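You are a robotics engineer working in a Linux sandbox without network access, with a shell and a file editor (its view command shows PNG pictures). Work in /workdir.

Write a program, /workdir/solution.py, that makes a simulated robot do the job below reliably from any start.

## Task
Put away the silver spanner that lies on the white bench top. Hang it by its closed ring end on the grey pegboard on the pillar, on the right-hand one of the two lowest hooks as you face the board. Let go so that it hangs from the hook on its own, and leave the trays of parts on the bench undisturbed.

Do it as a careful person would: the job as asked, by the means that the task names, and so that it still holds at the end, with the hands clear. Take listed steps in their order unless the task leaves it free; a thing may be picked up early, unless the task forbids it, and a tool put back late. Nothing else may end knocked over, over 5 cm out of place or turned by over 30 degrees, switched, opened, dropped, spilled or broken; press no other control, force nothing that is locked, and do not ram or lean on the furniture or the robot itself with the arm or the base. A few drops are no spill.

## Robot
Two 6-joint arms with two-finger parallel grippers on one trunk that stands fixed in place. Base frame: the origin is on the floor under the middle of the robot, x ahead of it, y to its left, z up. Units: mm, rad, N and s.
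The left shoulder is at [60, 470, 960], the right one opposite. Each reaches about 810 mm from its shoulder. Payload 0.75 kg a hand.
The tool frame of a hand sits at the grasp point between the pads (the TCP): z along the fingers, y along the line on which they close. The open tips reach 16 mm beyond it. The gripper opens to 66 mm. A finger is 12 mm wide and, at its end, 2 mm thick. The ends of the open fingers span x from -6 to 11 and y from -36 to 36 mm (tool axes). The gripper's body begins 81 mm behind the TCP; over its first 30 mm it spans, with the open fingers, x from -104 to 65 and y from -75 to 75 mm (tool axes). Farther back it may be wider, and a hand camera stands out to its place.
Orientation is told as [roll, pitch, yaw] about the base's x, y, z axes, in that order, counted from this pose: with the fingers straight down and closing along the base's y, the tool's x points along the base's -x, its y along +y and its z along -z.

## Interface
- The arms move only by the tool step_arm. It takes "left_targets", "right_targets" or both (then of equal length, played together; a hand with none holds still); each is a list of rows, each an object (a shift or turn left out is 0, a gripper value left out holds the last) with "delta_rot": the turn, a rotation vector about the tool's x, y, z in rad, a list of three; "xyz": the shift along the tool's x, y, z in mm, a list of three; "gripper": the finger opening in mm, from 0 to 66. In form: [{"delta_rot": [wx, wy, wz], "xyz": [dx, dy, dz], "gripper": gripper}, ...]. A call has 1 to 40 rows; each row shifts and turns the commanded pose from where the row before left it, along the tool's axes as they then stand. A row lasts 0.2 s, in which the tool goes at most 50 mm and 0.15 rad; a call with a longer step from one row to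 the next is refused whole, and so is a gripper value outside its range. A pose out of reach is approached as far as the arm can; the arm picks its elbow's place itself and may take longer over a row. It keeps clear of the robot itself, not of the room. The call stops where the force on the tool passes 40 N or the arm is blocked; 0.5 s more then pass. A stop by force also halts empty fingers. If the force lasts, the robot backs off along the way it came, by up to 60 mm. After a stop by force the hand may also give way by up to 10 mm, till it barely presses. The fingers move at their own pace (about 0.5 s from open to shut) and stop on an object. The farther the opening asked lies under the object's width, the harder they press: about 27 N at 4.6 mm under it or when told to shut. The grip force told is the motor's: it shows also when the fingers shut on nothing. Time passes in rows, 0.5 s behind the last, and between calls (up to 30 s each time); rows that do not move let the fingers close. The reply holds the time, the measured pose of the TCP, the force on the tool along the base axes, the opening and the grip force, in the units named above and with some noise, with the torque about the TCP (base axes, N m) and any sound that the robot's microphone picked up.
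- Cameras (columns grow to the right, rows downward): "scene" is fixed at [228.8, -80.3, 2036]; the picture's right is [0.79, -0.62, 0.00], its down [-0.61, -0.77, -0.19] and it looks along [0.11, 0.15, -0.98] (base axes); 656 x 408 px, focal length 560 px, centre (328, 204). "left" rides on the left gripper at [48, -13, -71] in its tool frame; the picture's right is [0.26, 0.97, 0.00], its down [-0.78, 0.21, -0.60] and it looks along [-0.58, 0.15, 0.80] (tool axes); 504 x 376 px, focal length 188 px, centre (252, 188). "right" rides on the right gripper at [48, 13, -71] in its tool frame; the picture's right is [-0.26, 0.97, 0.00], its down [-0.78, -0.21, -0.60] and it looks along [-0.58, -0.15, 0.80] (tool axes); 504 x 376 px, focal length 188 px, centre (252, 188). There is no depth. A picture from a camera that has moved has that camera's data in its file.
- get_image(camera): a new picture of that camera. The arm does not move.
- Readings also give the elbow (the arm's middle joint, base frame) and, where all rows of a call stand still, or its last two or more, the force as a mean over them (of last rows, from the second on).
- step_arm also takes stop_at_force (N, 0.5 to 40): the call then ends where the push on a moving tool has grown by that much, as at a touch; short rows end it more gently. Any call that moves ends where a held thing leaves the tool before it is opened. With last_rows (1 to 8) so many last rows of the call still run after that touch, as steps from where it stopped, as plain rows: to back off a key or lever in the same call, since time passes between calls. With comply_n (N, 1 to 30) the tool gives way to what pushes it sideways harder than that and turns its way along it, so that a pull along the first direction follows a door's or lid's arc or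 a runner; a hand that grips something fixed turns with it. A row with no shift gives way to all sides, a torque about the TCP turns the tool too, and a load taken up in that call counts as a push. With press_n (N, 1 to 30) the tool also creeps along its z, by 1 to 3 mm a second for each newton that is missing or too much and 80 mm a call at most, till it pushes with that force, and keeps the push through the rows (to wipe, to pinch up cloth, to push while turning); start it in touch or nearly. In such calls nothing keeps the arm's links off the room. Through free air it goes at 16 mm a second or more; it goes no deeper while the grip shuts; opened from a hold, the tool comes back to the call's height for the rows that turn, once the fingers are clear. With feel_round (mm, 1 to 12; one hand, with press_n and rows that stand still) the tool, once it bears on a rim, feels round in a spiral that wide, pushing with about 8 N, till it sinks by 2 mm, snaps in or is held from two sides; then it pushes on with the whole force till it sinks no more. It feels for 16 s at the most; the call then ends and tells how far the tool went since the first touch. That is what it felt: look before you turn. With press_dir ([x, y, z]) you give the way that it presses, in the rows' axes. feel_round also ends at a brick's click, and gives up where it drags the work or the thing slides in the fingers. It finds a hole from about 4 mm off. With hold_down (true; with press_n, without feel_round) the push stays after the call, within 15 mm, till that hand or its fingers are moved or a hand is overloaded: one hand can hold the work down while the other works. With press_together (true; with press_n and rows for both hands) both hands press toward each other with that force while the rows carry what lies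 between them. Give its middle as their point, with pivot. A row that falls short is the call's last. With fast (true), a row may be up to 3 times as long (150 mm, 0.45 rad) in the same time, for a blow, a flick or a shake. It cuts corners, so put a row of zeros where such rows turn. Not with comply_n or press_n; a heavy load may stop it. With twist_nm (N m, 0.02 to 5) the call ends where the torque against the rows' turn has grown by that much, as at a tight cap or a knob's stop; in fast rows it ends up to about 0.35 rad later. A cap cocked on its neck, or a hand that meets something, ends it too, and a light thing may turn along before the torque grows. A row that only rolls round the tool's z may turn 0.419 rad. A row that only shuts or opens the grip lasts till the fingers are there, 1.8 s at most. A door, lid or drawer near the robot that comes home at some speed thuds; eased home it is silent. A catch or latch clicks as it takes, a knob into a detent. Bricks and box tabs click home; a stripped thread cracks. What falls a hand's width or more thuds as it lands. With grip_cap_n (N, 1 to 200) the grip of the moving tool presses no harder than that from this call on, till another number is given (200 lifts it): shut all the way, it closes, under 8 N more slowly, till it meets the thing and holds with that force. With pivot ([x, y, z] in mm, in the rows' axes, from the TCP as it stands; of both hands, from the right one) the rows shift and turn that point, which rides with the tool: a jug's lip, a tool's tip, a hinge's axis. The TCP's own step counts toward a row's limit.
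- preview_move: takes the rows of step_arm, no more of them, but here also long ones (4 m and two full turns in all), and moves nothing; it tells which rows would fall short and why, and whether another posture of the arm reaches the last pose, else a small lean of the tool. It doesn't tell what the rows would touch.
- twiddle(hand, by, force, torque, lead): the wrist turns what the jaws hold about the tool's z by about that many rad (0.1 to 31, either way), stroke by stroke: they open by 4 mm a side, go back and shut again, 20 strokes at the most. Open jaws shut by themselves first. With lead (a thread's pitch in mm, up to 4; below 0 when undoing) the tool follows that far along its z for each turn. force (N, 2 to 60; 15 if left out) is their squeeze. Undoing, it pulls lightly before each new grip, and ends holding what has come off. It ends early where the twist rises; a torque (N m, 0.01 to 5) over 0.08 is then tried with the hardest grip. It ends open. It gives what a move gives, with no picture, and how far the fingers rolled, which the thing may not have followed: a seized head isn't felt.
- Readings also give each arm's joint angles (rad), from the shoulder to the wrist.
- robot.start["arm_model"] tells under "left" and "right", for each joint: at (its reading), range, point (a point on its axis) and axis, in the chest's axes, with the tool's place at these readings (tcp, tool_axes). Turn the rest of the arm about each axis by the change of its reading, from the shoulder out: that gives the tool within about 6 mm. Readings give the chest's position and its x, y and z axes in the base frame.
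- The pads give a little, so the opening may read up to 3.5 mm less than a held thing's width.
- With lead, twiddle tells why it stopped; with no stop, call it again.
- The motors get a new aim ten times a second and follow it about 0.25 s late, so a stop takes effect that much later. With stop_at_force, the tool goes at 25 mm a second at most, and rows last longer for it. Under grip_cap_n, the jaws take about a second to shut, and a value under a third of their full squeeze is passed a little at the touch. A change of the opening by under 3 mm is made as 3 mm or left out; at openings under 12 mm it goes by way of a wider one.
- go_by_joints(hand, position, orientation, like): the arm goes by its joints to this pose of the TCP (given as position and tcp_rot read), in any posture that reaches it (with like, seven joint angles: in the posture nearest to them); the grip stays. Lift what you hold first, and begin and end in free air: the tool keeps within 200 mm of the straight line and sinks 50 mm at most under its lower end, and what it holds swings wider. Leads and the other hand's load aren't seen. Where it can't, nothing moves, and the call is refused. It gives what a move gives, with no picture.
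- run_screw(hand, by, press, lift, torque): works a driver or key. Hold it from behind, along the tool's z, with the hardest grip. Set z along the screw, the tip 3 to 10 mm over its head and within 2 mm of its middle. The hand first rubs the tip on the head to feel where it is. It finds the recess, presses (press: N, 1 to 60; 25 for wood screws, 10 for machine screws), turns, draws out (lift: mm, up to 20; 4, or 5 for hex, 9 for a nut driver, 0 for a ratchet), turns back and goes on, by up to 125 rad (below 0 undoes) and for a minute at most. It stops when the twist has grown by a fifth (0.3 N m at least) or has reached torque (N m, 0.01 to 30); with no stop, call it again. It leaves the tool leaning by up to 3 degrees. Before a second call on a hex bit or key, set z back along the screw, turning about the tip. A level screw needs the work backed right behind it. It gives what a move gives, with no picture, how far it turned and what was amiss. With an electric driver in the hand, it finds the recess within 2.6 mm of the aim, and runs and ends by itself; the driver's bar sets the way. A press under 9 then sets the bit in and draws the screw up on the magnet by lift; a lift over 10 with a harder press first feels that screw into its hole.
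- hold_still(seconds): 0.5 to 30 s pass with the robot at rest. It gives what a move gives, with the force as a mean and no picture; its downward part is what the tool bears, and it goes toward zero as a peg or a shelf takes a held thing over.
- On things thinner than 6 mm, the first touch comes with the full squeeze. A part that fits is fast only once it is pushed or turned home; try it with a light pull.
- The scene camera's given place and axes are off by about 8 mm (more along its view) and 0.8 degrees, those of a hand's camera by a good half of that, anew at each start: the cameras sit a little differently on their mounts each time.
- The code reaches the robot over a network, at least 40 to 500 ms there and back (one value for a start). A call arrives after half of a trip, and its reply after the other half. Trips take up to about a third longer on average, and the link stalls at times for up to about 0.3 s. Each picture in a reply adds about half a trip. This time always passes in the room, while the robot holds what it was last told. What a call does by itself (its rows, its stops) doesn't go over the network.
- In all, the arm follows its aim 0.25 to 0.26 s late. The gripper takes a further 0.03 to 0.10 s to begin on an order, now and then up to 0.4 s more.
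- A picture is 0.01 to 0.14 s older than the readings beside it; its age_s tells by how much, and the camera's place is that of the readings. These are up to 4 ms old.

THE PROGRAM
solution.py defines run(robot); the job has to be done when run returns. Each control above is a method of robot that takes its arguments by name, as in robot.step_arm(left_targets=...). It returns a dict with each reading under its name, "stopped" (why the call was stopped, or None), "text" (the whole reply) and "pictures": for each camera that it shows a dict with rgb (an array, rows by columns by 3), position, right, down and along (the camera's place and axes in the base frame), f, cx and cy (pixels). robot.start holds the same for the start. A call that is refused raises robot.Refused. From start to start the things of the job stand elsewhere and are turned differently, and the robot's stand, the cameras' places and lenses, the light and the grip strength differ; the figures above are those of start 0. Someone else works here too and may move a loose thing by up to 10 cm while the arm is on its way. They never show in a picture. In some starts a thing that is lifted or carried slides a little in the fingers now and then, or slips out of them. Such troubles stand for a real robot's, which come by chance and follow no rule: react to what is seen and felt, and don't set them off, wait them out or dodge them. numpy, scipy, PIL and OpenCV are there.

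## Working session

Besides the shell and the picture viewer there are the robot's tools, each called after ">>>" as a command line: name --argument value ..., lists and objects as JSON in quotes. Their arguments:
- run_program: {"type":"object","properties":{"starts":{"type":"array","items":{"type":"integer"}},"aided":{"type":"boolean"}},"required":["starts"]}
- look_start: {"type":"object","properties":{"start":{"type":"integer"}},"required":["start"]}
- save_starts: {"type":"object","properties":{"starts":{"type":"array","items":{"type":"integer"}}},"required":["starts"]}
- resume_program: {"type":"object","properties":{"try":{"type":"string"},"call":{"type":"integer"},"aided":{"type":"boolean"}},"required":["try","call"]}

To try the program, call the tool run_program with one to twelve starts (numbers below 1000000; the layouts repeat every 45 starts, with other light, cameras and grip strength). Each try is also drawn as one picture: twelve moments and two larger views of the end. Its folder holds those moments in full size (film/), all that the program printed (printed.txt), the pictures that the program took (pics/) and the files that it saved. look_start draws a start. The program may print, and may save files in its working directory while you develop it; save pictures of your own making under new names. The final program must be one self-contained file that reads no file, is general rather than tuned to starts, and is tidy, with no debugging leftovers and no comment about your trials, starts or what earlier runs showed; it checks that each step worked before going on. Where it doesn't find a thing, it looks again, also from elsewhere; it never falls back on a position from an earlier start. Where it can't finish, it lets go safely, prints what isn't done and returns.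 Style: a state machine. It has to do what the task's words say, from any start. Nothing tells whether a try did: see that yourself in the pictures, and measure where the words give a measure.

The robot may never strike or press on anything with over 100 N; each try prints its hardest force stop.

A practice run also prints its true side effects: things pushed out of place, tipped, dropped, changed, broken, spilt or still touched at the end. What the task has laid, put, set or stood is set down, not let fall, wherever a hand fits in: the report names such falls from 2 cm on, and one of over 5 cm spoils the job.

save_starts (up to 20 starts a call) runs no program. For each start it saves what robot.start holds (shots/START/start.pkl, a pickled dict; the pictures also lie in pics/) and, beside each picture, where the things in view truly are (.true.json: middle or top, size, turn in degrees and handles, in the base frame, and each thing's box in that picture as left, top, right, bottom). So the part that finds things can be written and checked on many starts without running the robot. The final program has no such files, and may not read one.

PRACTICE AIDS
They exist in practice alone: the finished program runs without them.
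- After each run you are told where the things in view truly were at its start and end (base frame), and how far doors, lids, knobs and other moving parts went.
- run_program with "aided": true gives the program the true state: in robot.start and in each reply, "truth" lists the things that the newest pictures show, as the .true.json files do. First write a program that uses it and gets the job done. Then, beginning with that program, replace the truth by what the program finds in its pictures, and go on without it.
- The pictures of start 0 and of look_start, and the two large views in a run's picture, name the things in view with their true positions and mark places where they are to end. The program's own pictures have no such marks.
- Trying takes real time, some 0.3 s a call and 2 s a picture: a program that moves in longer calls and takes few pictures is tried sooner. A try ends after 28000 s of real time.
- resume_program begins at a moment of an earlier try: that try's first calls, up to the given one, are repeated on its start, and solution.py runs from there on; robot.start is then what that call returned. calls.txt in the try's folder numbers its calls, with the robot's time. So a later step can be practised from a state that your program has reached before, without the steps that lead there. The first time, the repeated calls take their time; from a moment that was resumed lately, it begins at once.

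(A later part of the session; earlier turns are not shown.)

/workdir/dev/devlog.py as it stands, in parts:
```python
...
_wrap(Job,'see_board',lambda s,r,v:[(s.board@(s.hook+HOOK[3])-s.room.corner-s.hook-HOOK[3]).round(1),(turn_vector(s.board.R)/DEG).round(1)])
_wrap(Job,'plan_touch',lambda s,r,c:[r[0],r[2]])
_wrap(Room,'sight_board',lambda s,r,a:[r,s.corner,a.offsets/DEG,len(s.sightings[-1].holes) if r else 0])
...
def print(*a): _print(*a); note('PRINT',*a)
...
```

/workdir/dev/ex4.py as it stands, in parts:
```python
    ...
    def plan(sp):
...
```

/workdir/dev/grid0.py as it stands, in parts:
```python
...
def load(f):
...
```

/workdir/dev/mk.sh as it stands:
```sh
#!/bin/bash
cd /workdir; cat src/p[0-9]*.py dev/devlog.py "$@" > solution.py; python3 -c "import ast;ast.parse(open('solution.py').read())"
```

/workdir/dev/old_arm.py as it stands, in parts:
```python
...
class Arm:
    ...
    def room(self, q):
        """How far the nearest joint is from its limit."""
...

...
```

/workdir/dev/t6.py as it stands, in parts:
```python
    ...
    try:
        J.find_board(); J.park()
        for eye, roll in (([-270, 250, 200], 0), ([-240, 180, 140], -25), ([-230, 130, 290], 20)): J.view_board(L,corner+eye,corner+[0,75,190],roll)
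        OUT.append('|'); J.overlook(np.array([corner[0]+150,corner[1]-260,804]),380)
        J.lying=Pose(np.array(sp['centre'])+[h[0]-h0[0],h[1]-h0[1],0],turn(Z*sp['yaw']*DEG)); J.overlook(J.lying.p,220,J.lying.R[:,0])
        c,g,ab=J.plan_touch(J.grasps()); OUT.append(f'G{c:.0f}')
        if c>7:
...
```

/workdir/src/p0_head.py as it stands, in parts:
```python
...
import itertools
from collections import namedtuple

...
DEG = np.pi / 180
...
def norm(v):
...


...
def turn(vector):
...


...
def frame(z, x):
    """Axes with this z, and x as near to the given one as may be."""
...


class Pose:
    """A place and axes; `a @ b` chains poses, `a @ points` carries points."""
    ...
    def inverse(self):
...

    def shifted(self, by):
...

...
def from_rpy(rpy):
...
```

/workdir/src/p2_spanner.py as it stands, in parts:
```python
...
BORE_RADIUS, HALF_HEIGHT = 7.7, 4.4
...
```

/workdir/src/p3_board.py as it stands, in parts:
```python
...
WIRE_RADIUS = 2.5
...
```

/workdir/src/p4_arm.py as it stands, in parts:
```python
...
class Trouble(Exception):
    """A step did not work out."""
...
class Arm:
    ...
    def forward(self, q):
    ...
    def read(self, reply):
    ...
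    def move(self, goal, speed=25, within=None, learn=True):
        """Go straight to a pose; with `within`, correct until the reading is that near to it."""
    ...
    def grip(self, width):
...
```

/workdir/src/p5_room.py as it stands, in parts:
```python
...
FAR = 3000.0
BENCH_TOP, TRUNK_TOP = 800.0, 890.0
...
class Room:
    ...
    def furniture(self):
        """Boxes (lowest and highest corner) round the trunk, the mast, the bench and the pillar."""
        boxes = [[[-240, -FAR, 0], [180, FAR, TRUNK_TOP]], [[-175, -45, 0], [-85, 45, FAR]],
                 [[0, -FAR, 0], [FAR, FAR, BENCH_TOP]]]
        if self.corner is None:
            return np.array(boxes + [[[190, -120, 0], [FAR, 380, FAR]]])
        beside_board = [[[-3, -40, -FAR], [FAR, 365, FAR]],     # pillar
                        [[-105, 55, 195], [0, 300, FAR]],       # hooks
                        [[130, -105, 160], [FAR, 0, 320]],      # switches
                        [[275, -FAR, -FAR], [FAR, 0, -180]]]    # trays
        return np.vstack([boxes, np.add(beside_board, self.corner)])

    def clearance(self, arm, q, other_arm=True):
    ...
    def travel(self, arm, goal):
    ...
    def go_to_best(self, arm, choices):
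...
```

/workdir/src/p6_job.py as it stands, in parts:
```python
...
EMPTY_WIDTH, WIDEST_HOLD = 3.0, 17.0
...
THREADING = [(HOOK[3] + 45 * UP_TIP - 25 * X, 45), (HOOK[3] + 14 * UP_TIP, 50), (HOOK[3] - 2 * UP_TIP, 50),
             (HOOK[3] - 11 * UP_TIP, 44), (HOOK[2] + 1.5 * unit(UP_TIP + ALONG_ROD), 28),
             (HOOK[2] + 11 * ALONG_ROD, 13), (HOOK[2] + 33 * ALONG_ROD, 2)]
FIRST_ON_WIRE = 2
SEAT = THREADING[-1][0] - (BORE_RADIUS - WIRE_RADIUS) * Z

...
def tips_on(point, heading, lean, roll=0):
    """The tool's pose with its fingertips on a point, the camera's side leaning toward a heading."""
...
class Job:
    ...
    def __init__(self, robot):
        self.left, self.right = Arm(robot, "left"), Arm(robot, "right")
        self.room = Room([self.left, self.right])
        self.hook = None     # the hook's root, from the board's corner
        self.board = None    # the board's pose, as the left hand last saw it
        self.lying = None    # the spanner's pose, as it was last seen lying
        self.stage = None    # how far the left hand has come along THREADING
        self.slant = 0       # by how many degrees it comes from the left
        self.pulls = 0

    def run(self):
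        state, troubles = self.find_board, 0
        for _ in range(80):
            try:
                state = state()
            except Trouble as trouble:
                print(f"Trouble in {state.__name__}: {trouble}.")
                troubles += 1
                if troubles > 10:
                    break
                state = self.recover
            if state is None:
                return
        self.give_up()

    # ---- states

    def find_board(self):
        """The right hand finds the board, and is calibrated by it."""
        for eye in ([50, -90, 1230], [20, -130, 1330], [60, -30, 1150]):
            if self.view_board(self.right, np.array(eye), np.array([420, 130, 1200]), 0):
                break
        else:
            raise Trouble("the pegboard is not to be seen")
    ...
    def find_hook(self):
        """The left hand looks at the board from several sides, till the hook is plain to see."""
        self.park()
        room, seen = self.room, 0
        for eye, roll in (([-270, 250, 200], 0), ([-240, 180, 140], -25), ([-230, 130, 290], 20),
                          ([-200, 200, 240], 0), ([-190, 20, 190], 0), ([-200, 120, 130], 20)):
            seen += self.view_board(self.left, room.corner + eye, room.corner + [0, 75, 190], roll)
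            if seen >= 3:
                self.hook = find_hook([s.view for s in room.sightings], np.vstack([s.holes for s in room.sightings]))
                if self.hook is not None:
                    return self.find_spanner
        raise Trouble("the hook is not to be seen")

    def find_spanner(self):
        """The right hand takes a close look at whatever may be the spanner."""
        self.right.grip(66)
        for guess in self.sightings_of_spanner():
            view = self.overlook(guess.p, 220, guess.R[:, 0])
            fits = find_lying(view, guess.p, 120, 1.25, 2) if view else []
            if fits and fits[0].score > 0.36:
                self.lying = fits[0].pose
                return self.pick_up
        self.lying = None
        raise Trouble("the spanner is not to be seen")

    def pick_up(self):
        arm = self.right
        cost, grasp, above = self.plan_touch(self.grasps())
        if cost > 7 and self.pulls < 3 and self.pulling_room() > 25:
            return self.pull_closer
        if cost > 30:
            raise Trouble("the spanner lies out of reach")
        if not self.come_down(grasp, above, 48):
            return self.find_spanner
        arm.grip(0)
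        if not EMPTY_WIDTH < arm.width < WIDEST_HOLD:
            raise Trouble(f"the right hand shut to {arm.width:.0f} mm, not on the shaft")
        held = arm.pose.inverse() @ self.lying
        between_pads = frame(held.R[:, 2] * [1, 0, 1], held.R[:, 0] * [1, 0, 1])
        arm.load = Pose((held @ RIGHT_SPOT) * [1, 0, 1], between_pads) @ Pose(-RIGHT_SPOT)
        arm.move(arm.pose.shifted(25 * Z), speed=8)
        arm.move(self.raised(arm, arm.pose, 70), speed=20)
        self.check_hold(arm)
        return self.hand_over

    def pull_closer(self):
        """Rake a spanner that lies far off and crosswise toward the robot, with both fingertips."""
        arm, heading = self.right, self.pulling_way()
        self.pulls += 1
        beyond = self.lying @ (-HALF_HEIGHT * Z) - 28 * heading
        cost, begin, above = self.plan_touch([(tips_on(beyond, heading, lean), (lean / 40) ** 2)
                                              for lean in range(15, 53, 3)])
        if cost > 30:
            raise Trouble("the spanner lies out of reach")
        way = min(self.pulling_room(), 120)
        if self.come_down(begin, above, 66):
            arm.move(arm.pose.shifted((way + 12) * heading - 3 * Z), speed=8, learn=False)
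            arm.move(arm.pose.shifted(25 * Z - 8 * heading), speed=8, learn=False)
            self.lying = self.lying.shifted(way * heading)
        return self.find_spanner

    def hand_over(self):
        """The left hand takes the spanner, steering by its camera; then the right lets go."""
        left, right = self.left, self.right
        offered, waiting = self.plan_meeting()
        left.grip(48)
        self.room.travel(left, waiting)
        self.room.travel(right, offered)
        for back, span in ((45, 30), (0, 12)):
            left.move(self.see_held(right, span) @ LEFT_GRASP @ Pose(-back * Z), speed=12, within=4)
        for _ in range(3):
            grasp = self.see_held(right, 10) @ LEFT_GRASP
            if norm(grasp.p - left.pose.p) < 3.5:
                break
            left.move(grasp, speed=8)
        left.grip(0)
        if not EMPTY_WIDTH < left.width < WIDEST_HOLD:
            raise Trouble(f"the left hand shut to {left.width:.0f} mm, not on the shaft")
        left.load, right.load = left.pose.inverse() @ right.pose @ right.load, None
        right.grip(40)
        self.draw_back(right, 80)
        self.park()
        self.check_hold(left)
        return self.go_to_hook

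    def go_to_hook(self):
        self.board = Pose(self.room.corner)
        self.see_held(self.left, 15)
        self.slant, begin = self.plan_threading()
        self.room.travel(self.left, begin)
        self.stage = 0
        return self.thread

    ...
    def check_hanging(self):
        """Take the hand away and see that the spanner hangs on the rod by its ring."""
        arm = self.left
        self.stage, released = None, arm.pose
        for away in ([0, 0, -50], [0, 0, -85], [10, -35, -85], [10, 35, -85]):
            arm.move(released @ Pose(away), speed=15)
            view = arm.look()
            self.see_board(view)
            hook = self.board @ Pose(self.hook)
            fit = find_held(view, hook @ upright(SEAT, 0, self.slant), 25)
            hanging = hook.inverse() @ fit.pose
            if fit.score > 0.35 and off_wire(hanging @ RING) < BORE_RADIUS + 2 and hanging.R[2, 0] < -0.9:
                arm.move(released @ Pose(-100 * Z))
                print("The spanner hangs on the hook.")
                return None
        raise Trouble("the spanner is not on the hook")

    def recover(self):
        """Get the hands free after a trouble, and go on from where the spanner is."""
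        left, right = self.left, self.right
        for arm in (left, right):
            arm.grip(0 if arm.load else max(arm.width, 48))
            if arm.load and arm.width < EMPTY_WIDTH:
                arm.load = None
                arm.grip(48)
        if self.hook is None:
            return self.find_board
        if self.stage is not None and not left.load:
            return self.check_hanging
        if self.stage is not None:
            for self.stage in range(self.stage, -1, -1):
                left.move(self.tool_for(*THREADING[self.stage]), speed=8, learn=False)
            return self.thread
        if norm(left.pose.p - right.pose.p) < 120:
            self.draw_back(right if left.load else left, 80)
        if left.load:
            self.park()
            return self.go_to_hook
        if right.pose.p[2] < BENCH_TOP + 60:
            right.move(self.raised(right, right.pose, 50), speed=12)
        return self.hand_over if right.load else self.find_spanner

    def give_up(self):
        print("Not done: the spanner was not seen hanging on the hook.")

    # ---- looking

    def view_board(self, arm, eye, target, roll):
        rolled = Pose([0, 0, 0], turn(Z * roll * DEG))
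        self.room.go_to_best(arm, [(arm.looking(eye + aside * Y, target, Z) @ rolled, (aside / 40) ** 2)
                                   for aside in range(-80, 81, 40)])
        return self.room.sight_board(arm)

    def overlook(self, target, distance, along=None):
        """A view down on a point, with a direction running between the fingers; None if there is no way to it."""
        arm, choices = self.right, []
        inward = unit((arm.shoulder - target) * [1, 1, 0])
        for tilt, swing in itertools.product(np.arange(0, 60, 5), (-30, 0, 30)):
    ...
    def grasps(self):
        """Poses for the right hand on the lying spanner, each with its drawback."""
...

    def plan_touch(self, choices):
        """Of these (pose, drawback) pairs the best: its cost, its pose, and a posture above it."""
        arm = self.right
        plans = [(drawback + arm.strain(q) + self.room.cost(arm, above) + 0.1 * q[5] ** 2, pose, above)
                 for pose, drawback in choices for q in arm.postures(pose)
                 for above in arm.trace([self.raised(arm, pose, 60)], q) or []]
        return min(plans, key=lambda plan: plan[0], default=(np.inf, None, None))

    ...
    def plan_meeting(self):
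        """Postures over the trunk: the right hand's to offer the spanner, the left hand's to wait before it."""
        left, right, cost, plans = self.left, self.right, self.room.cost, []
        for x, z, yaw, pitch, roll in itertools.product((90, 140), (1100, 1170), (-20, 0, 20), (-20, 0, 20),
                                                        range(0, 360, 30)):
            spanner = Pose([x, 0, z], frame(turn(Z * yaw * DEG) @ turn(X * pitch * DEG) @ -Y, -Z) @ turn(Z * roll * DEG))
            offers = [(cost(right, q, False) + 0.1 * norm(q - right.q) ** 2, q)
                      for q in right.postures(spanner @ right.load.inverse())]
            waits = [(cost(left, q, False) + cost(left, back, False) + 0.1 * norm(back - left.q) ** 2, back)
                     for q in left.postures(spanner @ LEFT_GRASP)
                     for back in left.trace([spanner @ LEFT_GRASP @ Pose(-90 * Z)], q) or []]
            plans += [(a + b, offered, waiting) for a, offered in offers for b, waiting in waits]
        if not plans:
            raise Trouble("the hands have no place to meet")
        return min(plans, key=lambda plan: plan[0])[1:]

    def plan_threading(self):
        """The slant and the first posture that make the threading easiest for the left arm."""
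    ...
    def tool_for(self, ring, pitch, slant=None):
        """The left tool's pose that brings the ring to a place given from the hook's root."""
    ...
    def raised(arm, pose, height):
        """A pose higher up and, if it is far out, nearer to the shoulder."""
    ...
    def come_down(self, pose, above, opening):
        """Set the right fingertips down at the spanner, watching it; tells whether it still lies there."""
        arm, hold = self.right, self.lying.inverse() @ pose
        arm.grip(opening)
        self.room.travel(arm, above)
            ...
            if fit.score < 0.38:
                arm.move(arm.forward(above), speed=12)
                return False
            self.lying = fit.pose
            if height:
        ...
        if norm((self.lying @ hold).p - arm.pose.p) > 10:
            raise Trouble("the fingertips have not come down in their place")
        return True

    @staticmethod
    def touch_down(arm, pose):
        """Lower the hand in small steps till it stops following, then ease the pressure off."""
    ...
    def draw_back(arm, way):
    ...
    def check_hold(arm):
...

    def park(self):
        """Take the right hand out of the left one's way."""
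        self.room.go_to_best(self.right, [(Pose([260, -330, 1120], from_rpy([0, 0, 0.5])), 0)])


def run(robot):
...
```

View /workdir/runs/011_start11/film.png

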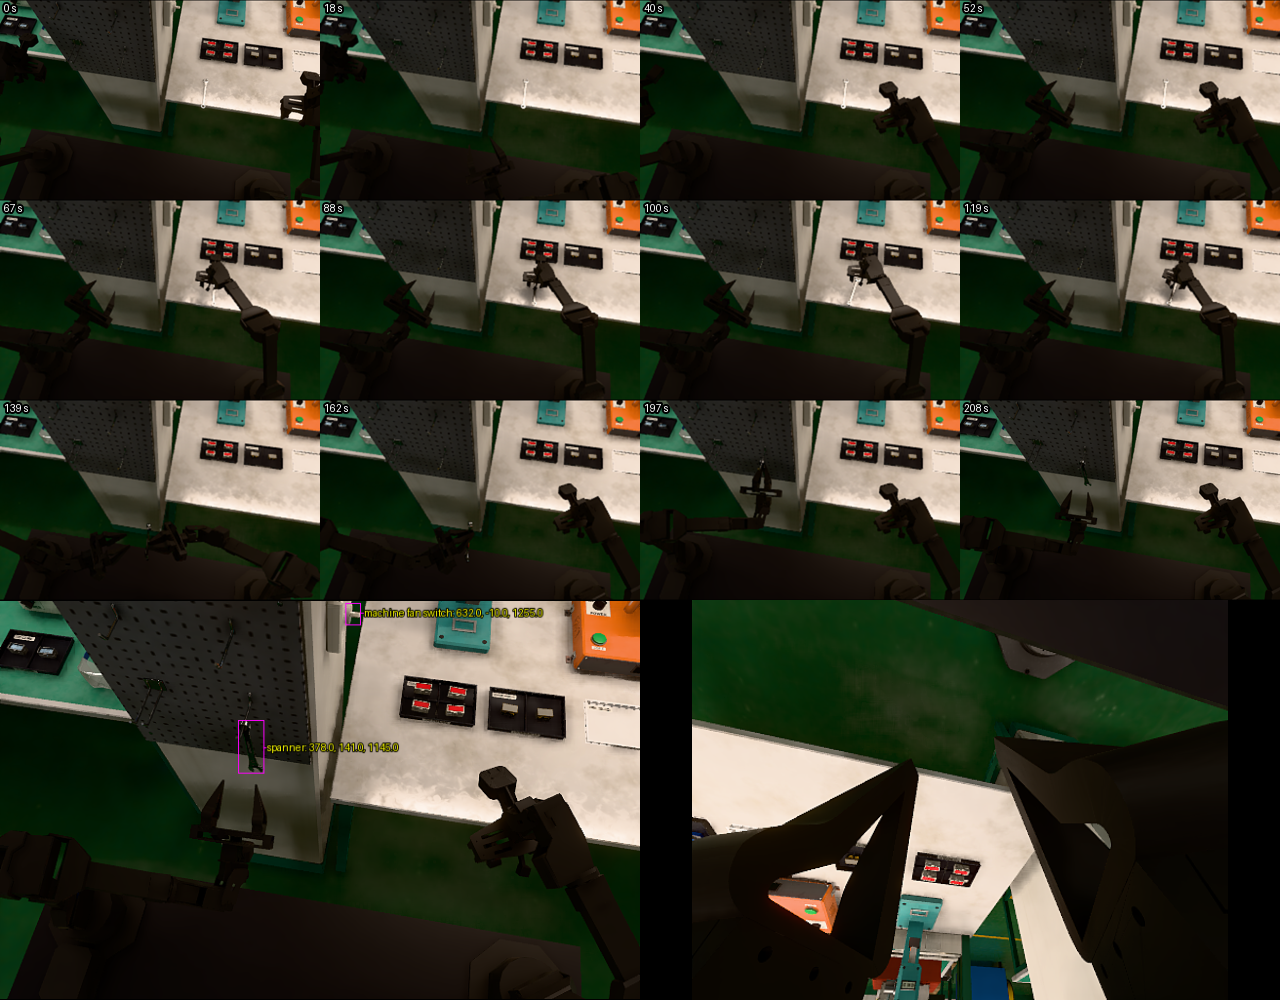

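```bash
cd /workdir && git add -A >/dev/null 2>&1; git commit -qm "first whole job" ; sed -n '/== find_spanner/,$p' runs/011_start11/log.txt | cut -c1-190
```

```text
[52] == find_spanner
[54]    grip right 66 65.9
[57]   mv r 11 [ 475. -267. 1076.] err [-0.8 -0.7 -0. ] [ 0.2  0.2 -0.6] q [ 0.46  0.16  1.34  0.01  1.36 -0.06] lag [ 11.  -7.  13. -11.   5.  14.] F [-14.  -6.  -6.] w 65.9
[57] look 6 right find_spanner [517.0, -197.0, 804.0] 1.0 1
[57]    find_lying [ 519.1 -201.2  808.8] -1 [0.39 0.61 0.57 0.24] | [ 726.5 -482.9  802.8] -92 [0.25 0.69 0.3  0.4 ] | [ 735.3 -269.9  802.1] 88 [0.19 0.66 0.15 0.39] |
[62]   mv r 8 [ 512. -234.  947.] err [-0.5 -3.  -0.7] [-0.1  0.1  0.2] q [0.44 0.53 1.19 0.13 1.38 0.38] lag [  6. -11.  22. -10.  -6.  -2.] F [-17.  -8.  -3.] w 65.9
[62] look 7 right find_spanner [517.0, -197.0, 804.0] 1.0 1
[62]    find_lying [ 519.9 -201.1  808.5] -1 [0.44 0.61 0.68 0.29] | [ 454.3 -275.   807.3] -82 [0.15 0.23 0.68 0.12] |
[62] == pick_up
[62]    plan_touch 0.2 [ 0.54  0.65  1.21 -0.05  1.21  0.52]
[66]    grip right 48 48.0
[68]   mv r 4 [ 525. -213.  881.] err [-1.1 -0.6 -2.8] [-0.2  0.3 -0.5] q [ 0.54  0.65  1.21 -0.06  1.21  0.53] lag [ 3. -7.  0. -3.  5.  9.] F [2. 0. 6.] w 48.0
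[68] look 8 right pick_up [541.0, -248.0, 804.0] 3.0 1
[68]    follow_lying [ 580.4 -184.1  827.6] 12 [0.2  0.42 0.06 0.13]
[69]   mv r 2 [ 525. -213.  881.] err [-0.9  1.1 -3.1] [0.1 0.2 0.2] q [ 0.54  0.65  1.21 -0.05  1.2   0.52] lag [ 5. 20.  4. -8.  0. 11.] F [ 2.  3. -1.] w 48.0
[69] == find_spanner
[70]    grip right 66 65.9
[72]   mv r 4 [ 512. -234.  947.] err [ 3.9  0.6 -5.1] [-0.2  0.2  0. ] q [0.44 0.56 1.16 0.13 1.39 0.39] lag [  5.  42.   2. -10.  -1.  10.] F [ 7.  4. -6.] w 65.9
[72] look 9 right find_spanner [541.0, -248.0, 804.0] 3.0 1
[72]    find_lying [ 540.3 -251.7  810.2] 2 [0.53 0.7  0.54 0.46] | [ 514.9 -251.7  815.3] -180 [0.21 0.63 0.11 0.09] |
[72] == pick_up
[72]    plan_touch 0.08 [ 0.43  0.63  1.23 -0.04  1.19  0.37]
[76]    grip right 48 48.0
[77]   mv r 4 [ 545. -260.  883.] err [ 0.5 -2.5  1.3] [-0.  -0.   0.2] q [ 0.43  0.63  1.23 -0.04  1.2   0.36] lag [-0. -4. -4. -3.  8.  1.] F [2. 2. 5.] w 48.0
[77] look 10 right pick_up [541.0, -248.0, 804.0] 3.0 1
[77]    follow_lying [ 542.5 -252.8  805.3] 2 [0.65 0.82 0.   0.51]
[80]   mv r 9 [ 568. -252.  840.] err [ 0.4 -0.9 -1.8] [-0.1  0.  -0.1] q [ 0.43  0.78  1.12 -0.04  1.16  0.36] lag [-2. -0.  2. -5.  6.  3.] F [-19.  -9.   2.] w 48.0
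[80] look 11 right pick_up [541.0, -248.0, 804.0] 3.0 1
[80]    follow_lying [ 539.7 -251.8  808.5] 2 [0.65 0.7  0.   0.61]
[82]   mv r 4 [ 565. -251.  829.] err [ 0.5 -0.8 -0.2] [ 0.1 -0.1  0. ] q [ 0.43  0.78  1.15 -0.04  1.13  0.37] lag [-2. -2. -1. -6.  2. -1.] F [6. 1. 5.] w 48.0
[83]   mv r 2 [ 565. -251.  826.] err [ 0.3 -0.8  0.2] [ 0.   0.1 -0. ] q [ 0.43  0.78  1.15 -0.04  1.12  0.37] lag [-2. -1. -2. -5.  7. -1.] F [-2. -1.  4.] w 48.0
[84]   mv r 2 [ 565. -251.  823.] err [ 0.4 -0.2  0.7] [ 0. -0. -0.] q [ 0.43  0.79  1.15 -0.04  1.12  0.37] lag [-1. -1. -6. -4.  8.  0.] F [-3. -1.  4.] w 48.0
[85]   mv r 3 [ 565. -251.  820.] err [ 0.  -0.2 -1.3] [-0.   0.3 -0.1] q [ 0.43  0.8   1.15 -0.04  1.11  0.37] lag [-1.  5. -9. -3. 11.  1.] F [-7. -4.  4.] w 48.0
[86]   mv r 2 [ 565. -251.  817.] err [ 0.  -0.2  1.5] [-0.   0.3 -0.1] q [ 0.43  0.8   1.15 -0.04  1.11  0.37] lag [ -1.   6. -12.  -1.  17.   1.] F [-7. -3.  4.] w 48.0
[88]   mv r 3 [ 565. -251.  814.] err [ 0.6 -0.   3.9] [0.1 0.1 0.1] q [ 0.43  0.8   1.15 -0.04  1.11  0.37] lag [ -1.  -4. -11.  -1.  17.  -2.] F [-4. -2. 10.] w 47.8
[89]   mv r 1 [ 566. -251.  818.] err [-0.1  0.   0.1] [-0.  0.  0.] q [ 0.43  0.8   1.15 -0.04  1.11  0.37] lag [-0. -1. -4. -3.  6.  1.] F [-13.  -6.   5.] w 47.8
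[89] look 12 right pick_up [541.0, -248.0, 804.0] 3.0 1
[89]    follow_lying [ 539.3 -252.   807.9] 2 [0.66 0.72 0.   0.62]
[90]    grip right 0 13.1
[92]   mv r 6 [ 566. -250.  843.] err [-0.6  0.8 -3.5] [-0.3  0.3 -0. ] q [ 0.44  0.78  1.12 -0.04  1.17  0.37] lag [ 3. 51. -2. -8.  1.  5.] F [ 4.  3. -9.] w 13.1
[95]   mv r 7 [ 541. -260.  910.] err [0.7 0.7 5.2] [ 0.2 -0.4 -0.1] q [ 0.44  0.59  1.19 -0.04  1.27  0.37] lag [0. 0. 0. 0. 0. 0.] F [0. 0. 0.] w 0.0
[95] PRINT Trouble in pick_up: the right arm stopped: stopped in row 8 (right hand): the held thing left the tool; the commanded pose is now the measured one.
[95] == recover
[96]    grip left 65.9 65.9
[97]    grip right 0 0.0
[99]    grip right 48 48.0
[99] == find_spanner
[100]    grip right 66 65.9
[102]   mv r 3 [ 531. -280.  947.] err [-0.1  1.9  8.1] [ 0.9 -1.2  0.1] q [0.36 0.52 1.18 0.1  1.39 0.26] lag [  0.  30.   6.  -2. -11.   2.] F [ 2.  2. -8.] w 65.9
[102] look 13 right find_spanner [538.0, -243.0, 804.0] -11.0 179
[102]    find_lying [ 540.5 -246.3  807.6] -13 [0.5  0.65 0.57 0.42] | [ 453.1 -354.2  806.7] 80 [0.07 0.25 0.09 0.06] |
[102] == pick_up
[102]    plan_touch 0.11 [ 0.44  0.64  1.23 -0.06  1.2   0.64]
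[106]    grip right 48 48.0
[107]   mv r 5 [ 544. -261.  880.] err [ 1.  -1.1  5.9] [ 0.6 -0.6  0.2] q [ 0.44  0.63  1.23 -0.06  1.2   0.63] lag [ -5. -19.   1.   6.  -3. -10.] F [4. 1. 6.] w 48.0
[107] look 14 right pick_up [538.0, -243.0, 804.0] -11.0 179
[107]    follow_lying [ 541.2 -245.8  804.9] -14 [0.65 0.76 0.   0.55]
[110]   mv r 9 [ 566. -252.  840.] err [-1.1  1.  -1.1] [-0.2  0.1  0.1] q [ 0.44  0.78  1.12 -0.07  1.18  0.66] lag [ -2. -17.   9.   4.  -1.  -7.] F [-19. -10.   1.] w 48.0
[110] look 15 right pick_up [538.0, -243.0, 804.0] -11.0 179
[110]    follow_lying [ 540.8 -245.7  804.1] -14 [0.72 0.74 0.   0.7 ]
[112]   mv r 6 [ 565. -252.  825.] err [0.5 0.9 1.3] [-0.1 -0.2  0. ] q [ 0.44  0.8   1.13 -0.07  1.14  0.66] lag [  1. -17.  -3.  -0.   2.  -5.] F [-2. -2.  4.] w 48.0
[114]   mv r 3 [ 565. -252.  822.] err [0.5 1.8 1.1] [ 0.1 -0.1  0. ] q [ 0.44  0.8   1.13 -0.06  1.14  0.66] lag [  1. -16.  -5.   1.   2.   1.] F [-0. -1.  5.] w 48.0
[115]   mv r 3 [ 565. -252.  819.] err [0.7 1.8 1.1] [ 0.1 -0.1  0. ] q [ 0.44  0.81  1.13 -0.06  1.13  0.66] lag [  1. -15.  -6.   2.   2.   1.] F [1. 1. 5.] w 48.0
[116]   mv r 3 [ 565. -252.  816.] err [0.9 1.7 2.4] [ 0.1 -0.2  0. ] q [ 0.44  0.81  1.14 -0.06  1.12  0.66] lag [  1. -18.  -5.   3.   2.   1.] F [-2. -0.  6.] w 48.2
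[118]   mv r 3 [ 565. -252.  813.] err [1.1 1.9 5.3] [ 0.1 -0.2  0. ] q [ 0.44  0.81  1.13 -0.06  1.12  0.66] lag [  1. -21.  -9.   4.   9.   1.] F [ 4.  1. 11.] w 47.7
[119]   mv r 1 [ 566. -250.  818.] err [-0.2 -0.1  0.1] [-0.1  0.  -0. ] q [ 0.44  0.81  1.13 -0.07  1.12  0.66] lag [ -1. -18.   2.   3.  -1.   0.] F [-20. -10.   5.] w 47.8
[119] look 16 right pick_up [538.0, -243.0, 804.0] -11.0 179
[119]    follow_lying [ 539.9 -245.5  803.9] -14 [0.7  0.65 0.   0.73]
[120]    grip right 0 13.4
[122]   mv r 6 [ 567. -248.  843.] err [-1.2 -0.8 -2.9] [-0.5  0.5 -0.1] q [ 0.45  0.79  1.1  -0.07  1.2   0.66] lag [-0. 34.  5. -0. -4.  4.] F [  0.  -0. -10.] w 13.4
[124]   mv r 7 [ 541. -260.  910.] err [1.8 0.9 3.3] [ 0.4 -0.6  0.5] q [ 0.45  0.6   1.18 -0.06  1.29  0.64] lag [ -2.  29.  -2.   3. -10.  -5.] F [21. 11. -3.] w 13.4
[124] == hand_over
[126]    grip left 48 48.0
[130]   mv l 15 [ 113.   74. 1198.] err [-2.1 -1.7 -5.4] [ 0.8 -0.2 -0.2] q [ 1.77 -0.41  2.18 -1.75  0.79 -0.75] lag [ 9. 32.  3. -0. 18. -7.] F [ -1. -10.   3.] w 48.0
[141]   mv r 46 [ 129.  -10. 1144.] err [-4.4 -0.6 -0.8] [-0.2 -1.6  0.4] q [1.12 0.03 2.14 2.21 1.18 1.21] lag [  3.  22.  -1. -15.  -8. -19.] F [ 8. 14. -4.] w 13.1
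[141] look 17 left hand_over [128.0, -1.0, 1169.0] 175.0 73
[141]    find_held [ 129.7   -1.8 1168.5] 170 [0.59 0.68 0.51 0.58] ring off [-4.5 -1.3 -1.4] ang 4.43
[143]   mv l 7 [ 122.   32. 1197.] err [-0.4 -0.  -4.7] [ 1.  -0.5  0.2] q [ 1.74 -0.25  2.02 -1.71  0.84 -0.82] lag [10.  3. 22. -8.  6. -3.] F [ 3. 13. -6.] w 48.0
[144]   mv l 2 [ 122.   32. 1197.] err [-1.3 -0.9 -0.1] [-0.1  0.2 -0.2] q [ 1.74 -0.25  2.02 -1.72  0.83 -0.8 ] lag [12. 36. 20.  3. 19. -9.] F [-3. -0. -9.] w 48.0
[144] look 18 left hand_over [128.0, -1.0, 1169.0] 176.0 73
[144]    find_held [ 129.3   -3.8 1168.1] 170 [0.54 0.61 0.53 0.47] ring off [-0.3 -2.1 -0.4] ang 1.25
[147]   mv l 7 [ 148.   -7. 1195.] err [ 0.1 -2.8 -2.4] [ 0.2 -0.3 -0.5] q [ 1.64 -0.12  1.89 -1.74  0.74 -0.8 ] lag [  7.  10.  20. -11.   8.   6.] F [-1. 13. -5.] w 48.0
[147] look 19 left hand_over [128.0, -2.0, 1170.0] 176.0 73
[147]    find_held [ 127.9   -3.4 1167. ] 173 [0.52 0.48 0.6  0.49] ring off [-2.5  2.8 -0.1] ang 2.81
[149]   mv l 4 [ 146.   -6. 1195.] err [ 1.7  0.7 -0.2] [0.  0.7 0.2] q [ 1.64 -0.13  1.93 -1.82  0.76 -0.7 ] lag [  2.  36.   3.   2.  -0. -12.] F [  0. -18.   3.] w 48.0
[149] look 20 left hand_over [128.0, -2.0, 1170.0] 176.0 73
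[149]    find_held [ 127.6   -3.2 1167.5] 173 [0.54 0.49 0.61 0.52] ring off [-0.1  0.1  0.3] ang 1.52
[150]    grip left 0 9.8
[152]    grip right 40 40.2
[154]   mv r 9 [ 155.  -82. 1123.] err [-4.9  0.   3.3] [ 0.2 -0.2  0.7] q [ 0.91 -0.07  2.33  2.07  1.38  1.23] lag [ 10.  13.  -2.  -4. -14. -13.] F [ 6. 11. -4.] w 40.2
[162]   mv r 33 [ 260. -330. 1120.] err [-4.  -4.9 -0.7] [-0.1  0.2 -1.1] q [ 0.62 -0.38  1.75 -0.    1.76  0.09] lag [ 3. -4. 20. -3. -9.  2.] F [ 4.  2. -3.] w 40.2
[162] == go_to_hook
[162] look 21 left go_to_hook [129.0, 0.0, 1169.0] 178.0 74
[162]    find_held [ 128.7   -1.  1167. ] 175 [0.6  0.59 0.67 0.32] ring off [ 0.9  1.6 -0.9] ang 1.23
[167]   mv l 20 [ 258.  102. 1254.] err [-0.9  0.1  1.7] [-0.2 -0.  -0.2] q [ 1.56 -0.03  1.54 -1.46  1.52 -1.56] lag [10.  7. 17. -9. -0.  4.] F [ 0. 10. -5.] w 9.8
[170]   mv l 8 [ 264.  139. 1252.] err [-2.  -0.7  0.3] [ 0.3 -0.1 -0.1] q [ 1.5  -0.07  1.39 -1.15  1.65 -1.77] lag [ 16.  38.  14. -11.   6.  -0.] F [  1.   0. -10.] w 9.8
[170] == thread
[170] look 22 left thread [237.0, 142.0, 1231.0] -179.0 47
[170]    find_held [ 239.   137.9 1227.8] 180 [0.7  0.58 0.83 0.4 ] ring off [ 0.7 -0.1 -0.4] ang 1.88
[170]    see_board [ 2.3 -2.5  0.3] [ 0.7 -0.   0.1]
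[170]    see_ring stage 0 ring [-142.     1.6   42.3] err [-3.1  1.6 -0.1] wire 64.04 pitch 45 inhand [39.2 -0.1 16.2] [-0.93  0.01 -0.36]
[173]   mv l 10 [ 303.  137. 1228.] err [0.8 2.2 0.7] [-0.4 -0.1  0.4] q [ 1.36 -0.03  1.37 -1.05  1.57 -1.82] lag [ 13.   3.  19. -13.  10.   7.] F [ -5.  16. -12.] w 9.8
[173] look 23 left thread [277.0, 143.0, 1210.0] -178.0 42
[173]    find_held [ 278.8  138.6 1206.5] -180 [0.67 0.62 0.79 0.32] ring off [-0.2  0.1  0.1] ang 0.2
[173]    see_board [ 2.8 -3.3 -0.2] [0.8 0.1 0. ]
[173]    see_ring stage 1 ring [-98.5   3.1  16.8] err [0.3 3.1 1.6] wire 16.05 pitch 50 inhand [39.2 -0.2 15.9] [-0.93  0.01 -0.36]
[174]   mv l 2 [ 303.  136. 1227.] err [ 0.4 -0.3  0.4] [-0.   0.1  0.1] q [ 1.35 -0.02  1.36 -1.04  1.57 -1.83] lag [ 12.   5.  14. -12.  11.   5.] F [ -5.  13. -10.] w 9.8
[174] look 24 left thread [277.0, 140.0, 1210.0] -179.0 42
[174]    find_held [ 279.3  135.3 1205.7] 180 [0.69 0.63 0.8  0.35] ring off [ 0.3  0.  -0.2] ang 0.9
[174]    see_board [ 3.3 -3.3 -0.3] [0.8 0.2 0. ]
[174]    see_ring stage 1 ring [-98.1  -0.8  15.7] err [ 0.7 -0.8  0.4] wire 14.55 pitch 50 inhand [39.2 -0.2 16.3] [-0.93  0.01 -0.36]
[177]   mv l 5 [ 311.  136. 1214.] err [-0.5  1.4  0.3] [-0.5 -0.3  0.4] q [ 1.33 -0.04  1.43 -1.04  1.51 -1.78] lag [ 15.  32.   9. -17.  12.   4.] F [  2. -18.  10.] w 9.8
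[177] look 25 left thread [284.0, 141.0, 1196.0] -178.0 42
[177]    find_held [ 286.6  137.3 1191.6] -180 [0.71 0.66 0.85 0.3 ] ring off [-0.   0.   0.1] ang 1.19
[177]    see_board [ 3.3 -3.3 -0.3] [0.7 0.2 0. ]
[177]    see_ring stage 2 ring [-91.1   1.6   2. ] err [-0.   1.6  0.8] wire 1.67 pitch 50 inhand [39.2 -0.2 16.2] [-0.93  0.01 -0.36]
[179]   mv l 7 [ 319.  136. 1202.] err [-0.1 -2.   2. ] [ 0.4 -0.5 -0.3] q [ 1.34 -0.06  1.55 -1.15  1.43 -1.69] lag [ 8. 36.  2. -8. 12. -4.] F [  3. -16.   7.] w 9.8
[179] look 26 left thread [294.0, 138.0, 1183.0] -180.0 48
[179]    find_held [ 296.2  134.3 1179.6] 179 [0.72 0.63 0.85 0.36] ring off [-0.2 -0.1  0.1] ang 1.98
[179]    see_board [ 2.9 -3.6 -1.5] [ 0.8 -0.2  0.2]
[179]    see_ring stage 3 ring [-86.6  -2.4  -2.9] err [ 0.  -2.4  3.7] wire 3.01 pitch 44 inhand [39.2 -0.2 16. ] [-0.93  0.01 -0.36]
[181]   mv l 3 [ 319.  136. 1201.] err [ 0.2 -1.3 -1.4] [-0.1  0.3  0.1] q [ 1.34 -0.03  1.53 -1.15  1.46 -1.68] lag [ 7.  9.  9. -3.  7. -3.] F [ -2.  16. -11.] w 9.8
[181] look 27 left thread [295.0, 138.0, 1178.0] -179.0 48
[181]    find_held [ 296.8  134.1 1174.9] 180 [0.68 0.62 0.78 0.38] ring off [ 0.3 -0.1 -0.1] ang 0.99
[181]    see_board [ 2.1 -4.  -1.2] [ 0.8 -0.2  0.1]
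[181]    see_ring stage 3 ring [-84.8  -1.4  -8.4] err [ 1.9 -1.4 -1.7] wire 1.64 pitch 44 inhand [39.2 -0.1 16.3] [-0.93  0.01 -0.36]
[186]   mv l 18 [ 333.  136. 1187.] err [3.2 2.6 2. ] [-0.5  0.   0.4] q [ 1.33 -0.02  1.74 -1.47  1.42 -1.41] lag [ 5.  6. -2. -1. 10. -2.] F [-0. -1.  5.] w 9.8
[186] look 28 left thread [319.0, 142.0, 1162.0] -178.0 64
[186]    find_held [ 321.2  137.8 1159. ] -180 [0.6  0.55 0.65 0.53] ring off [ 0.7 -0.1 -0.1] ang 0.57
[186]    see_board [ 1.6 -3.5 -1.5] [ 0.4 -0.4  0.2]
[186]    see_ring stage 4 ring [-77.    2.1 -11.7] err [4.2 2.1 2.1] wire 4.24 pitch 29 inhand [39.2  0.1 17. ] [-0.93  0.01 -0.37]
[187]   mv l 2 [ 332.  136. 1187.] err [1.6 0.8 0.2] [ 0.1  0.  -0.1] q [ 1.34 -0.02  1.75 -1.48  1.42 -1.4 ] lag [-0.  3.  0. -2. -1. -5.] F [ 2. -2.  6.] w 9.8
[187] look 29 left thread [317.0, 141.0, 1160.0] -180.0 65
[187]    find_held [ 319.4  136.5 1156.8] 179 [0.63 0.56 0.68 0.53] ring off [-0.3  0.1  0. ] ang 0.4
[187]    see_board [ 1.9 -4.1 -1.9] [ 0.5 -0.6  0.4]
[187]    see_ring stage 4 ring [-80.1   0.6 -12.9] err [1.1 0.6 0.8] wire 2.28 pitch 28 inhand [39.2 -0.1 16.7] [-0.93  0.01 -0.36]
[192]   mv l 16 [ 353.  136. 1180.] err [-0.9 -0.1 -0.1] [0.1 0.1 0. ] q [ 1.28  0.05  1.87 -1.78  1.46 -1.15] lag [ 8.  3.  0.  1.  1. -8.] F [-0. -0.  5.] w 9.8
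[192] look 30 left thread [345.0, 140.0, 1150.0] -180.0 79
[192]    find_held [ 346.   135.6 1147.3] 177 [0.65 0.62 0.7  0.52] ring off [-0.8  0.  -0. ] ang 1.02
[192]    see_board [ 1.5 -3.4 -1.8] [ 0.2 -0.4  0.2]
[192]    see_ring stage 5 ring [-72.1  -1.1 -15.7] err [-1.1 -1.1 -0. ] wire 1.14 pitch 13 inhand [39.3 -0.1 15.9] [-0.93  0.01 -0.36]
[195]   mv l 12 [ 383.  136. 1178.] err [ 0.8  0.9 -0.3] [-0.  -0.1  0.2] q [ 1.17  0.13  1.9  -2.02  1.47 -0.96] lag [ 5.  4.  1. -1.  3. -5.] F [ 1. -2.  6.] w 9.8
[195] look 31 left thread [383.0, 141.0, 1147.0] -77.0 90
[195]    find_held [ 384.2  136.6 1144. ] 175 [0.66 0.61 0.72 0.53] ring off [0.5 0.  0. ] ang 0.65
[195]    see_board [ 1.9 -3.1 -2.1] [-0.  -0.3 -0. ]
[195]    see_ring stage 6 ring [-48.    0.5 -17.1] err [1.1 0.5 0.1] wire 0.55 pitch 2 inhand [39.2 -0.1 16.4] [-0.93  0.01 -0.36]
[195] == let_go
[197]   mv l 3 [ 383.  136. 1171.] err [-0.8  0.9  4.8] [-0.  -0.4 -0. ] q [ 1.18  0.14  1.91 -2.02  1.49 -0.96] lag [  0.  -4.  -1. -23.   2. -13.] F [ 4. -3. 11.] w 9.8
[197] look 32 left let_go [380.0, 141.0, 1145.0] -146.0 89
[197]    find_held [ 380.9  136.6 1142.4] 176 [0.67 0.68 0.7  0.5 ] ring off [ 0.1  0.  -0.1] ang 2.19
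[197]    see_board [ 2.1 -3.3 -1.4] [-0.1  0.1  0.1]
[197]    see_ring stage 6 ring [-50.3   0.5 -19.2] err [-1.2  0.5 -2.1] wire 2.25 pitch 2 inhand [39.1 -0.2 16.5] [-0.93  0.01 -0.38]
[199]   mv l 5 [ 383.  136. 1172.] err [ 0.9 -0.1  3.7] [-0.  -0.4  0.2] q [ 1.17  0.13  1.92 -2.05  1.47 -0.92] lag [  2.  37.  -7.  -5.  10. -12.] F [  4. -16.  -1.] w 9.8
[199] look 33 left let_go [382.0, 140.0, 1145.0] -104.0 90
[199]    find_held [ 383.3  135.4 1141.9] -174 [0.66 0.67 0.69 0.52] ring off [ 0.1  0.1 -0. ] ang 0.48
[199]    see_board [ 2.2 -2.  -1.6] [-0.1  0.  -0.3]
[199]    see_ring stage 6 ring [-48.8  -1.1 -19.5] err [ 0.3 -1.1 -2.4] wire 2.63 pitch 2 inhand [39.  -0.2 16.6] [-0.92  0.01 -0.38]
[201]   mv l 3 [ 384.  137. 1172.] err [-0.2 -0.6  4. ] [-0.  -0.6  0.1] q [ 1.17  0.13  1.94 -2.07  1.47 -0.91] lag [  5.  38.  -7.  -7.  14. -12.] F [  5. -16.  -1.] w 9.8
[201] look 34 left let_go [382.0, 140.0, 1145.0] -73.0 90
[201]    find_held [ 382.7  135.1 1141.9] -175 [0.67 0.66 0.71 0.52] ring off [ 0.3 -0.1  0.1] ang 0.92
[201]    see_board [ 2.4 -2.6 -1.5] [-0.1  0.2 -0.2]
[201]    see_ring stage 6 ring [-49.9  -1.  -19.6] err [-0.8 -1.  -2.4] wire 2.66 pitch 1 inhand [39.  -0.1 17. ] [-0.92  0.01 -0.39]
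[203]    grip left 22 21.8
[204]    grip left 60 59.7
[204] == check_hanging
[206]   mv l 7 [ 337.  137. 1155.] err [2.4 0.3 0. ] [-0.2  0.1  0.1] q [ 1.28  0.12  2.03 -2.    1.58 -0.89] lag [ -6.  40.  -3. -18.  -1.  -4.] F [  6. -16.  -3.] w 59.7
[206] look 35 left check_hanging [378.0, 141.0, 1145.0] -174.0 87
[206]    see_board [ 0.9 -3.  -1.9] [-0.1 -0.2  0.3]
[206]    find_held [ 377.8  136.5 1143. ] -179 [0.61 0.67 0.51 0.65] ring off [-0.   0.3  3.8] ang 5.51
[208]   mv l 5 [ 290.  136. 1137.] err [ 0.7  3.3 -1.8] [0.3 0.3 0.3] q [ 1.42  0.12  2.1  -1.92  1.71 -0.87] lag [ -8.  -1.   8. -13.  -1.  -4.] F [ 3. -3.  6.] w 59.7
[208] PRINT The spanner hangs on the hook.bash: git: command not found
```

```bash
cd /workdir && mkdir -p bak && cp -r src bak/src1 && python3 - <<'EOF'
p='/workdir/src/p6_job.py'; s=open(p).read()
def rep(a,b,n=1):
    global s
    assert s.count(a)>=1,a
    s=s.replace(a,b) if n==0 else s.replace(a,b,n)
rep("SEAT = THREADING[-1][0] - (BORE_RADIUS - WIRE_RADIUS) * Z","SEAT = THREADING[-1][0] - 3 * Z\nPATIENCE = 6    # troubles in any one state")
a=s.index("    def run(self):"); b=s.index("    # ---- states")
s=s[:a]+'''    def run(self):
        state = self.find_board
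        while state and self.troubles["recover"] + self.troubles["give_up"] <= PATIENCE:
            try:
                state = state()
            except Trouble as trouble:
                print(f"Trouble in {state.__name__}: {trouble}.")
                self.troubles[state.__name__] += 1
                state = self.recover
        print("The spanner hangs on the hook." if self.hung else "Not done: the spanner is not seen to hang on the hook.")

'''+s[b:]
rep("        self.pulls = 0\n","        self.pulls, self.troubles, self.hung = 0, Counter(), False\n")
rep('''        if not self.come_down(grasp, above, 48):
            return self.find_spanner
''','''        self.come_down(grasp, above, 48)
''')
rep("self.plan_touch(self.grasps())","self.plan_touch(arm, self.grasps())")
rep('''self.plan_touch([(tips_on(beyond, heading, lean), (lean / 40) ** 2)
                                              for lean''','''self.plan_touch(arm, [(tips_on(beyond, heading, lean), (lean / 40) ** 2)
                                                   for lean''')
rep('''        if self.come_down(begin, above, 66):
            arm.move(arm.pose.shifted((way + 12) * heading - 3 * Z), speed=8, learn=False)
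            arm.move(arm.pose.shifted(25 * Z - 8 * heading), speed=8, learn=False)
            self.lying = self.lying.shifted(way * heading)
''','''        self.come_down(begin, above, 66)
        self.pulls += 1
        arm.move(arm.pose.shifted((way + 12) * heading - 3 * Z), speed=8, learn=False)
        arm.move(arm.pose.shifted(25 * Z - 8 * heading), speed=8, learn=False)
        self.lying = self.lying.shifted(way * heading)
''')
rep("        self.pulls += 1\n        beyond","        beyond")
rep('''        for _ in range(3):
            arm.move(self.tool_for(SEAT - Z, THREADING[-1][1]), speed=5, learn=False)''','''        for _ in range(2):
            arm.move(self.tool_for(SEAT - Z, THREADING[-1][1]), speed=5, learn=False)''')
rep('''                arm.move(released @ Pose(-100 * Z))
                print("The spanner hangs on the hook.")
''','''                self.hung = True
                arm.move(released @ Pose(-100 * Z))
''')
a=s.index("    def recover(self):"); b=s.index("    # ---- looking")
s=s[:a]+'''    def recover(self):
        """Get the hands free after a trouble, and go on from where the spanner is."""
        left, right = self.left, self.right
        for arm in (left, right):
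            if arm.load:
                arm.grip(0)
            if not arm.load or arm.width < EMPTY_WIDTH:
                arm.load = None
                arm.grip(max(arm.width, 48))
        if self.stage is not None and not left.load:
            return self.check_hanging
        while self.stage is not None:
            left.move(self.tool_for(*THREADING[self.stage]), speed=8, learn=False)
            self.stage = self.stage - 1 if self.stage else None
        if norm(left.pose.p - right.pose.p) < 120:
            self.draw_back(right if left.load else left, 80)
        if self.room.clearance(right, right.q, other_arm=False) < 25 and right.pose.R[2, 2] < -0.5:
            right.move(self.raised(right, right.pose, 40), speed=12)
        if self.hung or max(self.troubles.values()) > PATIENCE:
            return self.give_up
        if self.hook is None:
            return self.find_board
        return self.go_to_hook if left.load else self.hand_over if right.load else self.find_spanner

    def give_up(self):
        """Lay the spanner down, if a hand still holds it: the right on the bench, the left on the trunk."""
        for arm in (self.left, self.right):
            if arm.load:
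                x, y, _ = self.room.corner
                place = [x + 130, y - 380, BENCH_TOP + 16] if arm is self.right else [60, 170, TRUNK_TOP + 16]
                face = -np.sign(arm.load.R[2, 2]) * Z
                _, pose, above = self.plan_touch(arm, [
                    (Pose(place, frame(face, turn(Z * heading * DEG) @ X)) @ arm.load.inverse(), 0)
                    for heading in range(0, 360, 20)])
                if pose is None:
                    raise Trouble("there is no place to lay the spanner down")
                self.room.travel(arm, above)
                self.touch_down(arm, pose)
                arm.load = None
                arm.grip(48)
                arm.move(self.raised(arm, arm.pose, 70))
        return None

'''+s[b:]
rep('''    def plan_touch(self, choices):
        """Of these (pose, drawback) pairs the best: its cost, its pose, and a posture above it."""
        arm = self.right
''','''    def plan_touch(self, arm, choices):
        """Of these (pose, drawback) pairs the best: its cost, its pose, and a posture above it."""
''')
rep('''watching it; tells whether it still lies there."""''','''watching that it still lies there."""''')
rep('''                arm.move(arm.forward(above), speed=12)
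                return False
''','''                raise Trouble("the spanner is no longer where it lay")
''')
rep('''in their place")
        return True
''','''in their place")
''')
# parking
rep('''    def park(self):
        """Take the right hand out of the left one's way."""
        self.room.go_to_best(self.right, [(Pose([260, -330, 1120], from_rpy([0, 0, 0.5])), 0)])
''','''    def park(self, arm):
        """Take a hand out of the other one's way, unless it is out of it already."""
        if arm.pose.p[1] * arm.side > -130:
            self.room.go_to_best(arm, [(Pose([x, -260 * arm.side, 1130], frame(X - down * Z, Z)), down + abs(x - 250) / 100)
                                       for x in (50, 120, 190, 250) for down in (0.5, 1, 2)])
''')
rep("        self.park()\n        room, seen","        self.park(self.right)\n        room, seen")
rep("        self.park()\n        self.check_hold(left)\n","        self.check_hold(left)\n")
rep("        self.board = Pose(self.room.corner)\n","        self.park(self.right)\n        self.board = Pose(self.room.corner)\n")
rep("        self.right.grip(66)\n        for guess","        self.park(self.left)\n        self.right.grip(66)\n        for guess")
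rep("        return min(plans, key=lambda plan: plan[0])[1:]\n\n    def plan_threading","""        plans.sort(key=lambda plan: plan[0])
        return plans[min(4 * self.troubles["hand_over"], len(plans) - 1)][1:]

    def plan_threading""")
rep('''the left hand's to wait before it."""''','''the left hand's to wait before it.

        After a trouble, another of the good pairs is taken.
        """''')
open(p,'w').write(s)
p='/workdir/src/p0_head.py'; s=open(p).read()
rep("from collections import namedtuple","from collections import Counter, namedtuple"); open(p,'w').write(s)
p='/workdir/src/p5_room.py'; s=open(p).read()
rep("                        [[130, -105","                        [[-70, 55, 40], [0, 300, FAR]],         # what hangs on them\n                        [[130, -105"); open(p,'w').write(s)
p='/workdir/dev/t6.py'; s=open(p).read()
rep("J.park()","J.park(R)",0); rep("J.plan_touch(","J.plan_touch(R,",0); rep("OUT.append('|'); J.overlook","OUT.append('|'); J.park(L); J.overlook"); open(p,'w').write(s)
p='/workdir/dev/devlog.py'; s=open(p).read()
rep("lambda s,r,c:[r[0],r[2]]","lambda s,r,a,c:[r[0],r[2]]"); open(p,'w').write(s)
EOF
python3 dev/t6.py; dev/mk.sh
```

```text
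16 (229, 141) r3c0(3s) r1c1 r1c0 r1c0 l5c1(4s) l1c1 l1c1 | r1c0 r1c0 G0 r1c0 l1c0 r2c0 r1c0 | s8 l2c11 0 0 0 0 0 0 0 1 rows 476
16 (229, 41) r3c0(3s) r1c0 r1c0 r1c0 l3c0(8s) l1c0 l1c1 | l2c0 r1c0 r1c0 G1 r1c0 l1c0 r3c0 r1c0 | s12 l2c11 0 0 0 0 0 0 0 11 rows 447
16 (279, 91) r3c0(3s) r1c0 r1c0 r1c0 l3c0(3s) l1c0 l1c1 | l1c0 r1c0 r1c0 G1 r1c0 l1c0 r2c0 r1c0 | s4 l2c11 0 0 0 0 0 0 0 0 rows 425
16 (279, 191) r3c0(3s) r1c0 r1c0 r1c0 l3c1 l1c0 l1c1 | r1c0 r1c0 G2 r1c0 l1c0 r2c0 r1c0 | s4 l2c11 0 0 0 0 0 0 0 0 rows 457
0 (329, 41) r3c0(2s) r1c0 r1c0 r1c0 l2c0 l1c0 l1c0 | l2c0 r1c0 r1c0 G0 r1c0 l1c0 r2c0 r1c0 | s8 l2c11 0 0 0 0 0 0 0 0 rows 388
6 [429.0, 41.0] r3c0(4s) r1c0 r1c1 r1c0 l2c0 l1c0 l1c0 | l1c0 r1c0 r1c0 G1 r1c0 l1c0 r2c0 r1c0 | s8 l1c11 0 0 0 0 0 0 0 0 rows 467
13 [479.0, 91.0] r3c0(3s) r1c0 r1c0 r1c0 l2c0 l1c0 l2c0 | l1c0 r1c0 r1c0 G19 P2/94 G2 r1c0 l1c0 r2c0 r1c0 | s4 l1c11 0 0 0 0 0 0 0 0 rows 450
0 (479, 41) r3c0(2s) r1c0 r1c0 r1c0 l2c0 l1c0 l2c0 | l1c0 r1c0 r1c0 G3 r1c0 l1c0 r1c0 r2c0 | s12 l1c11 0 0 0 0 0 0 0 0 rows 440
```

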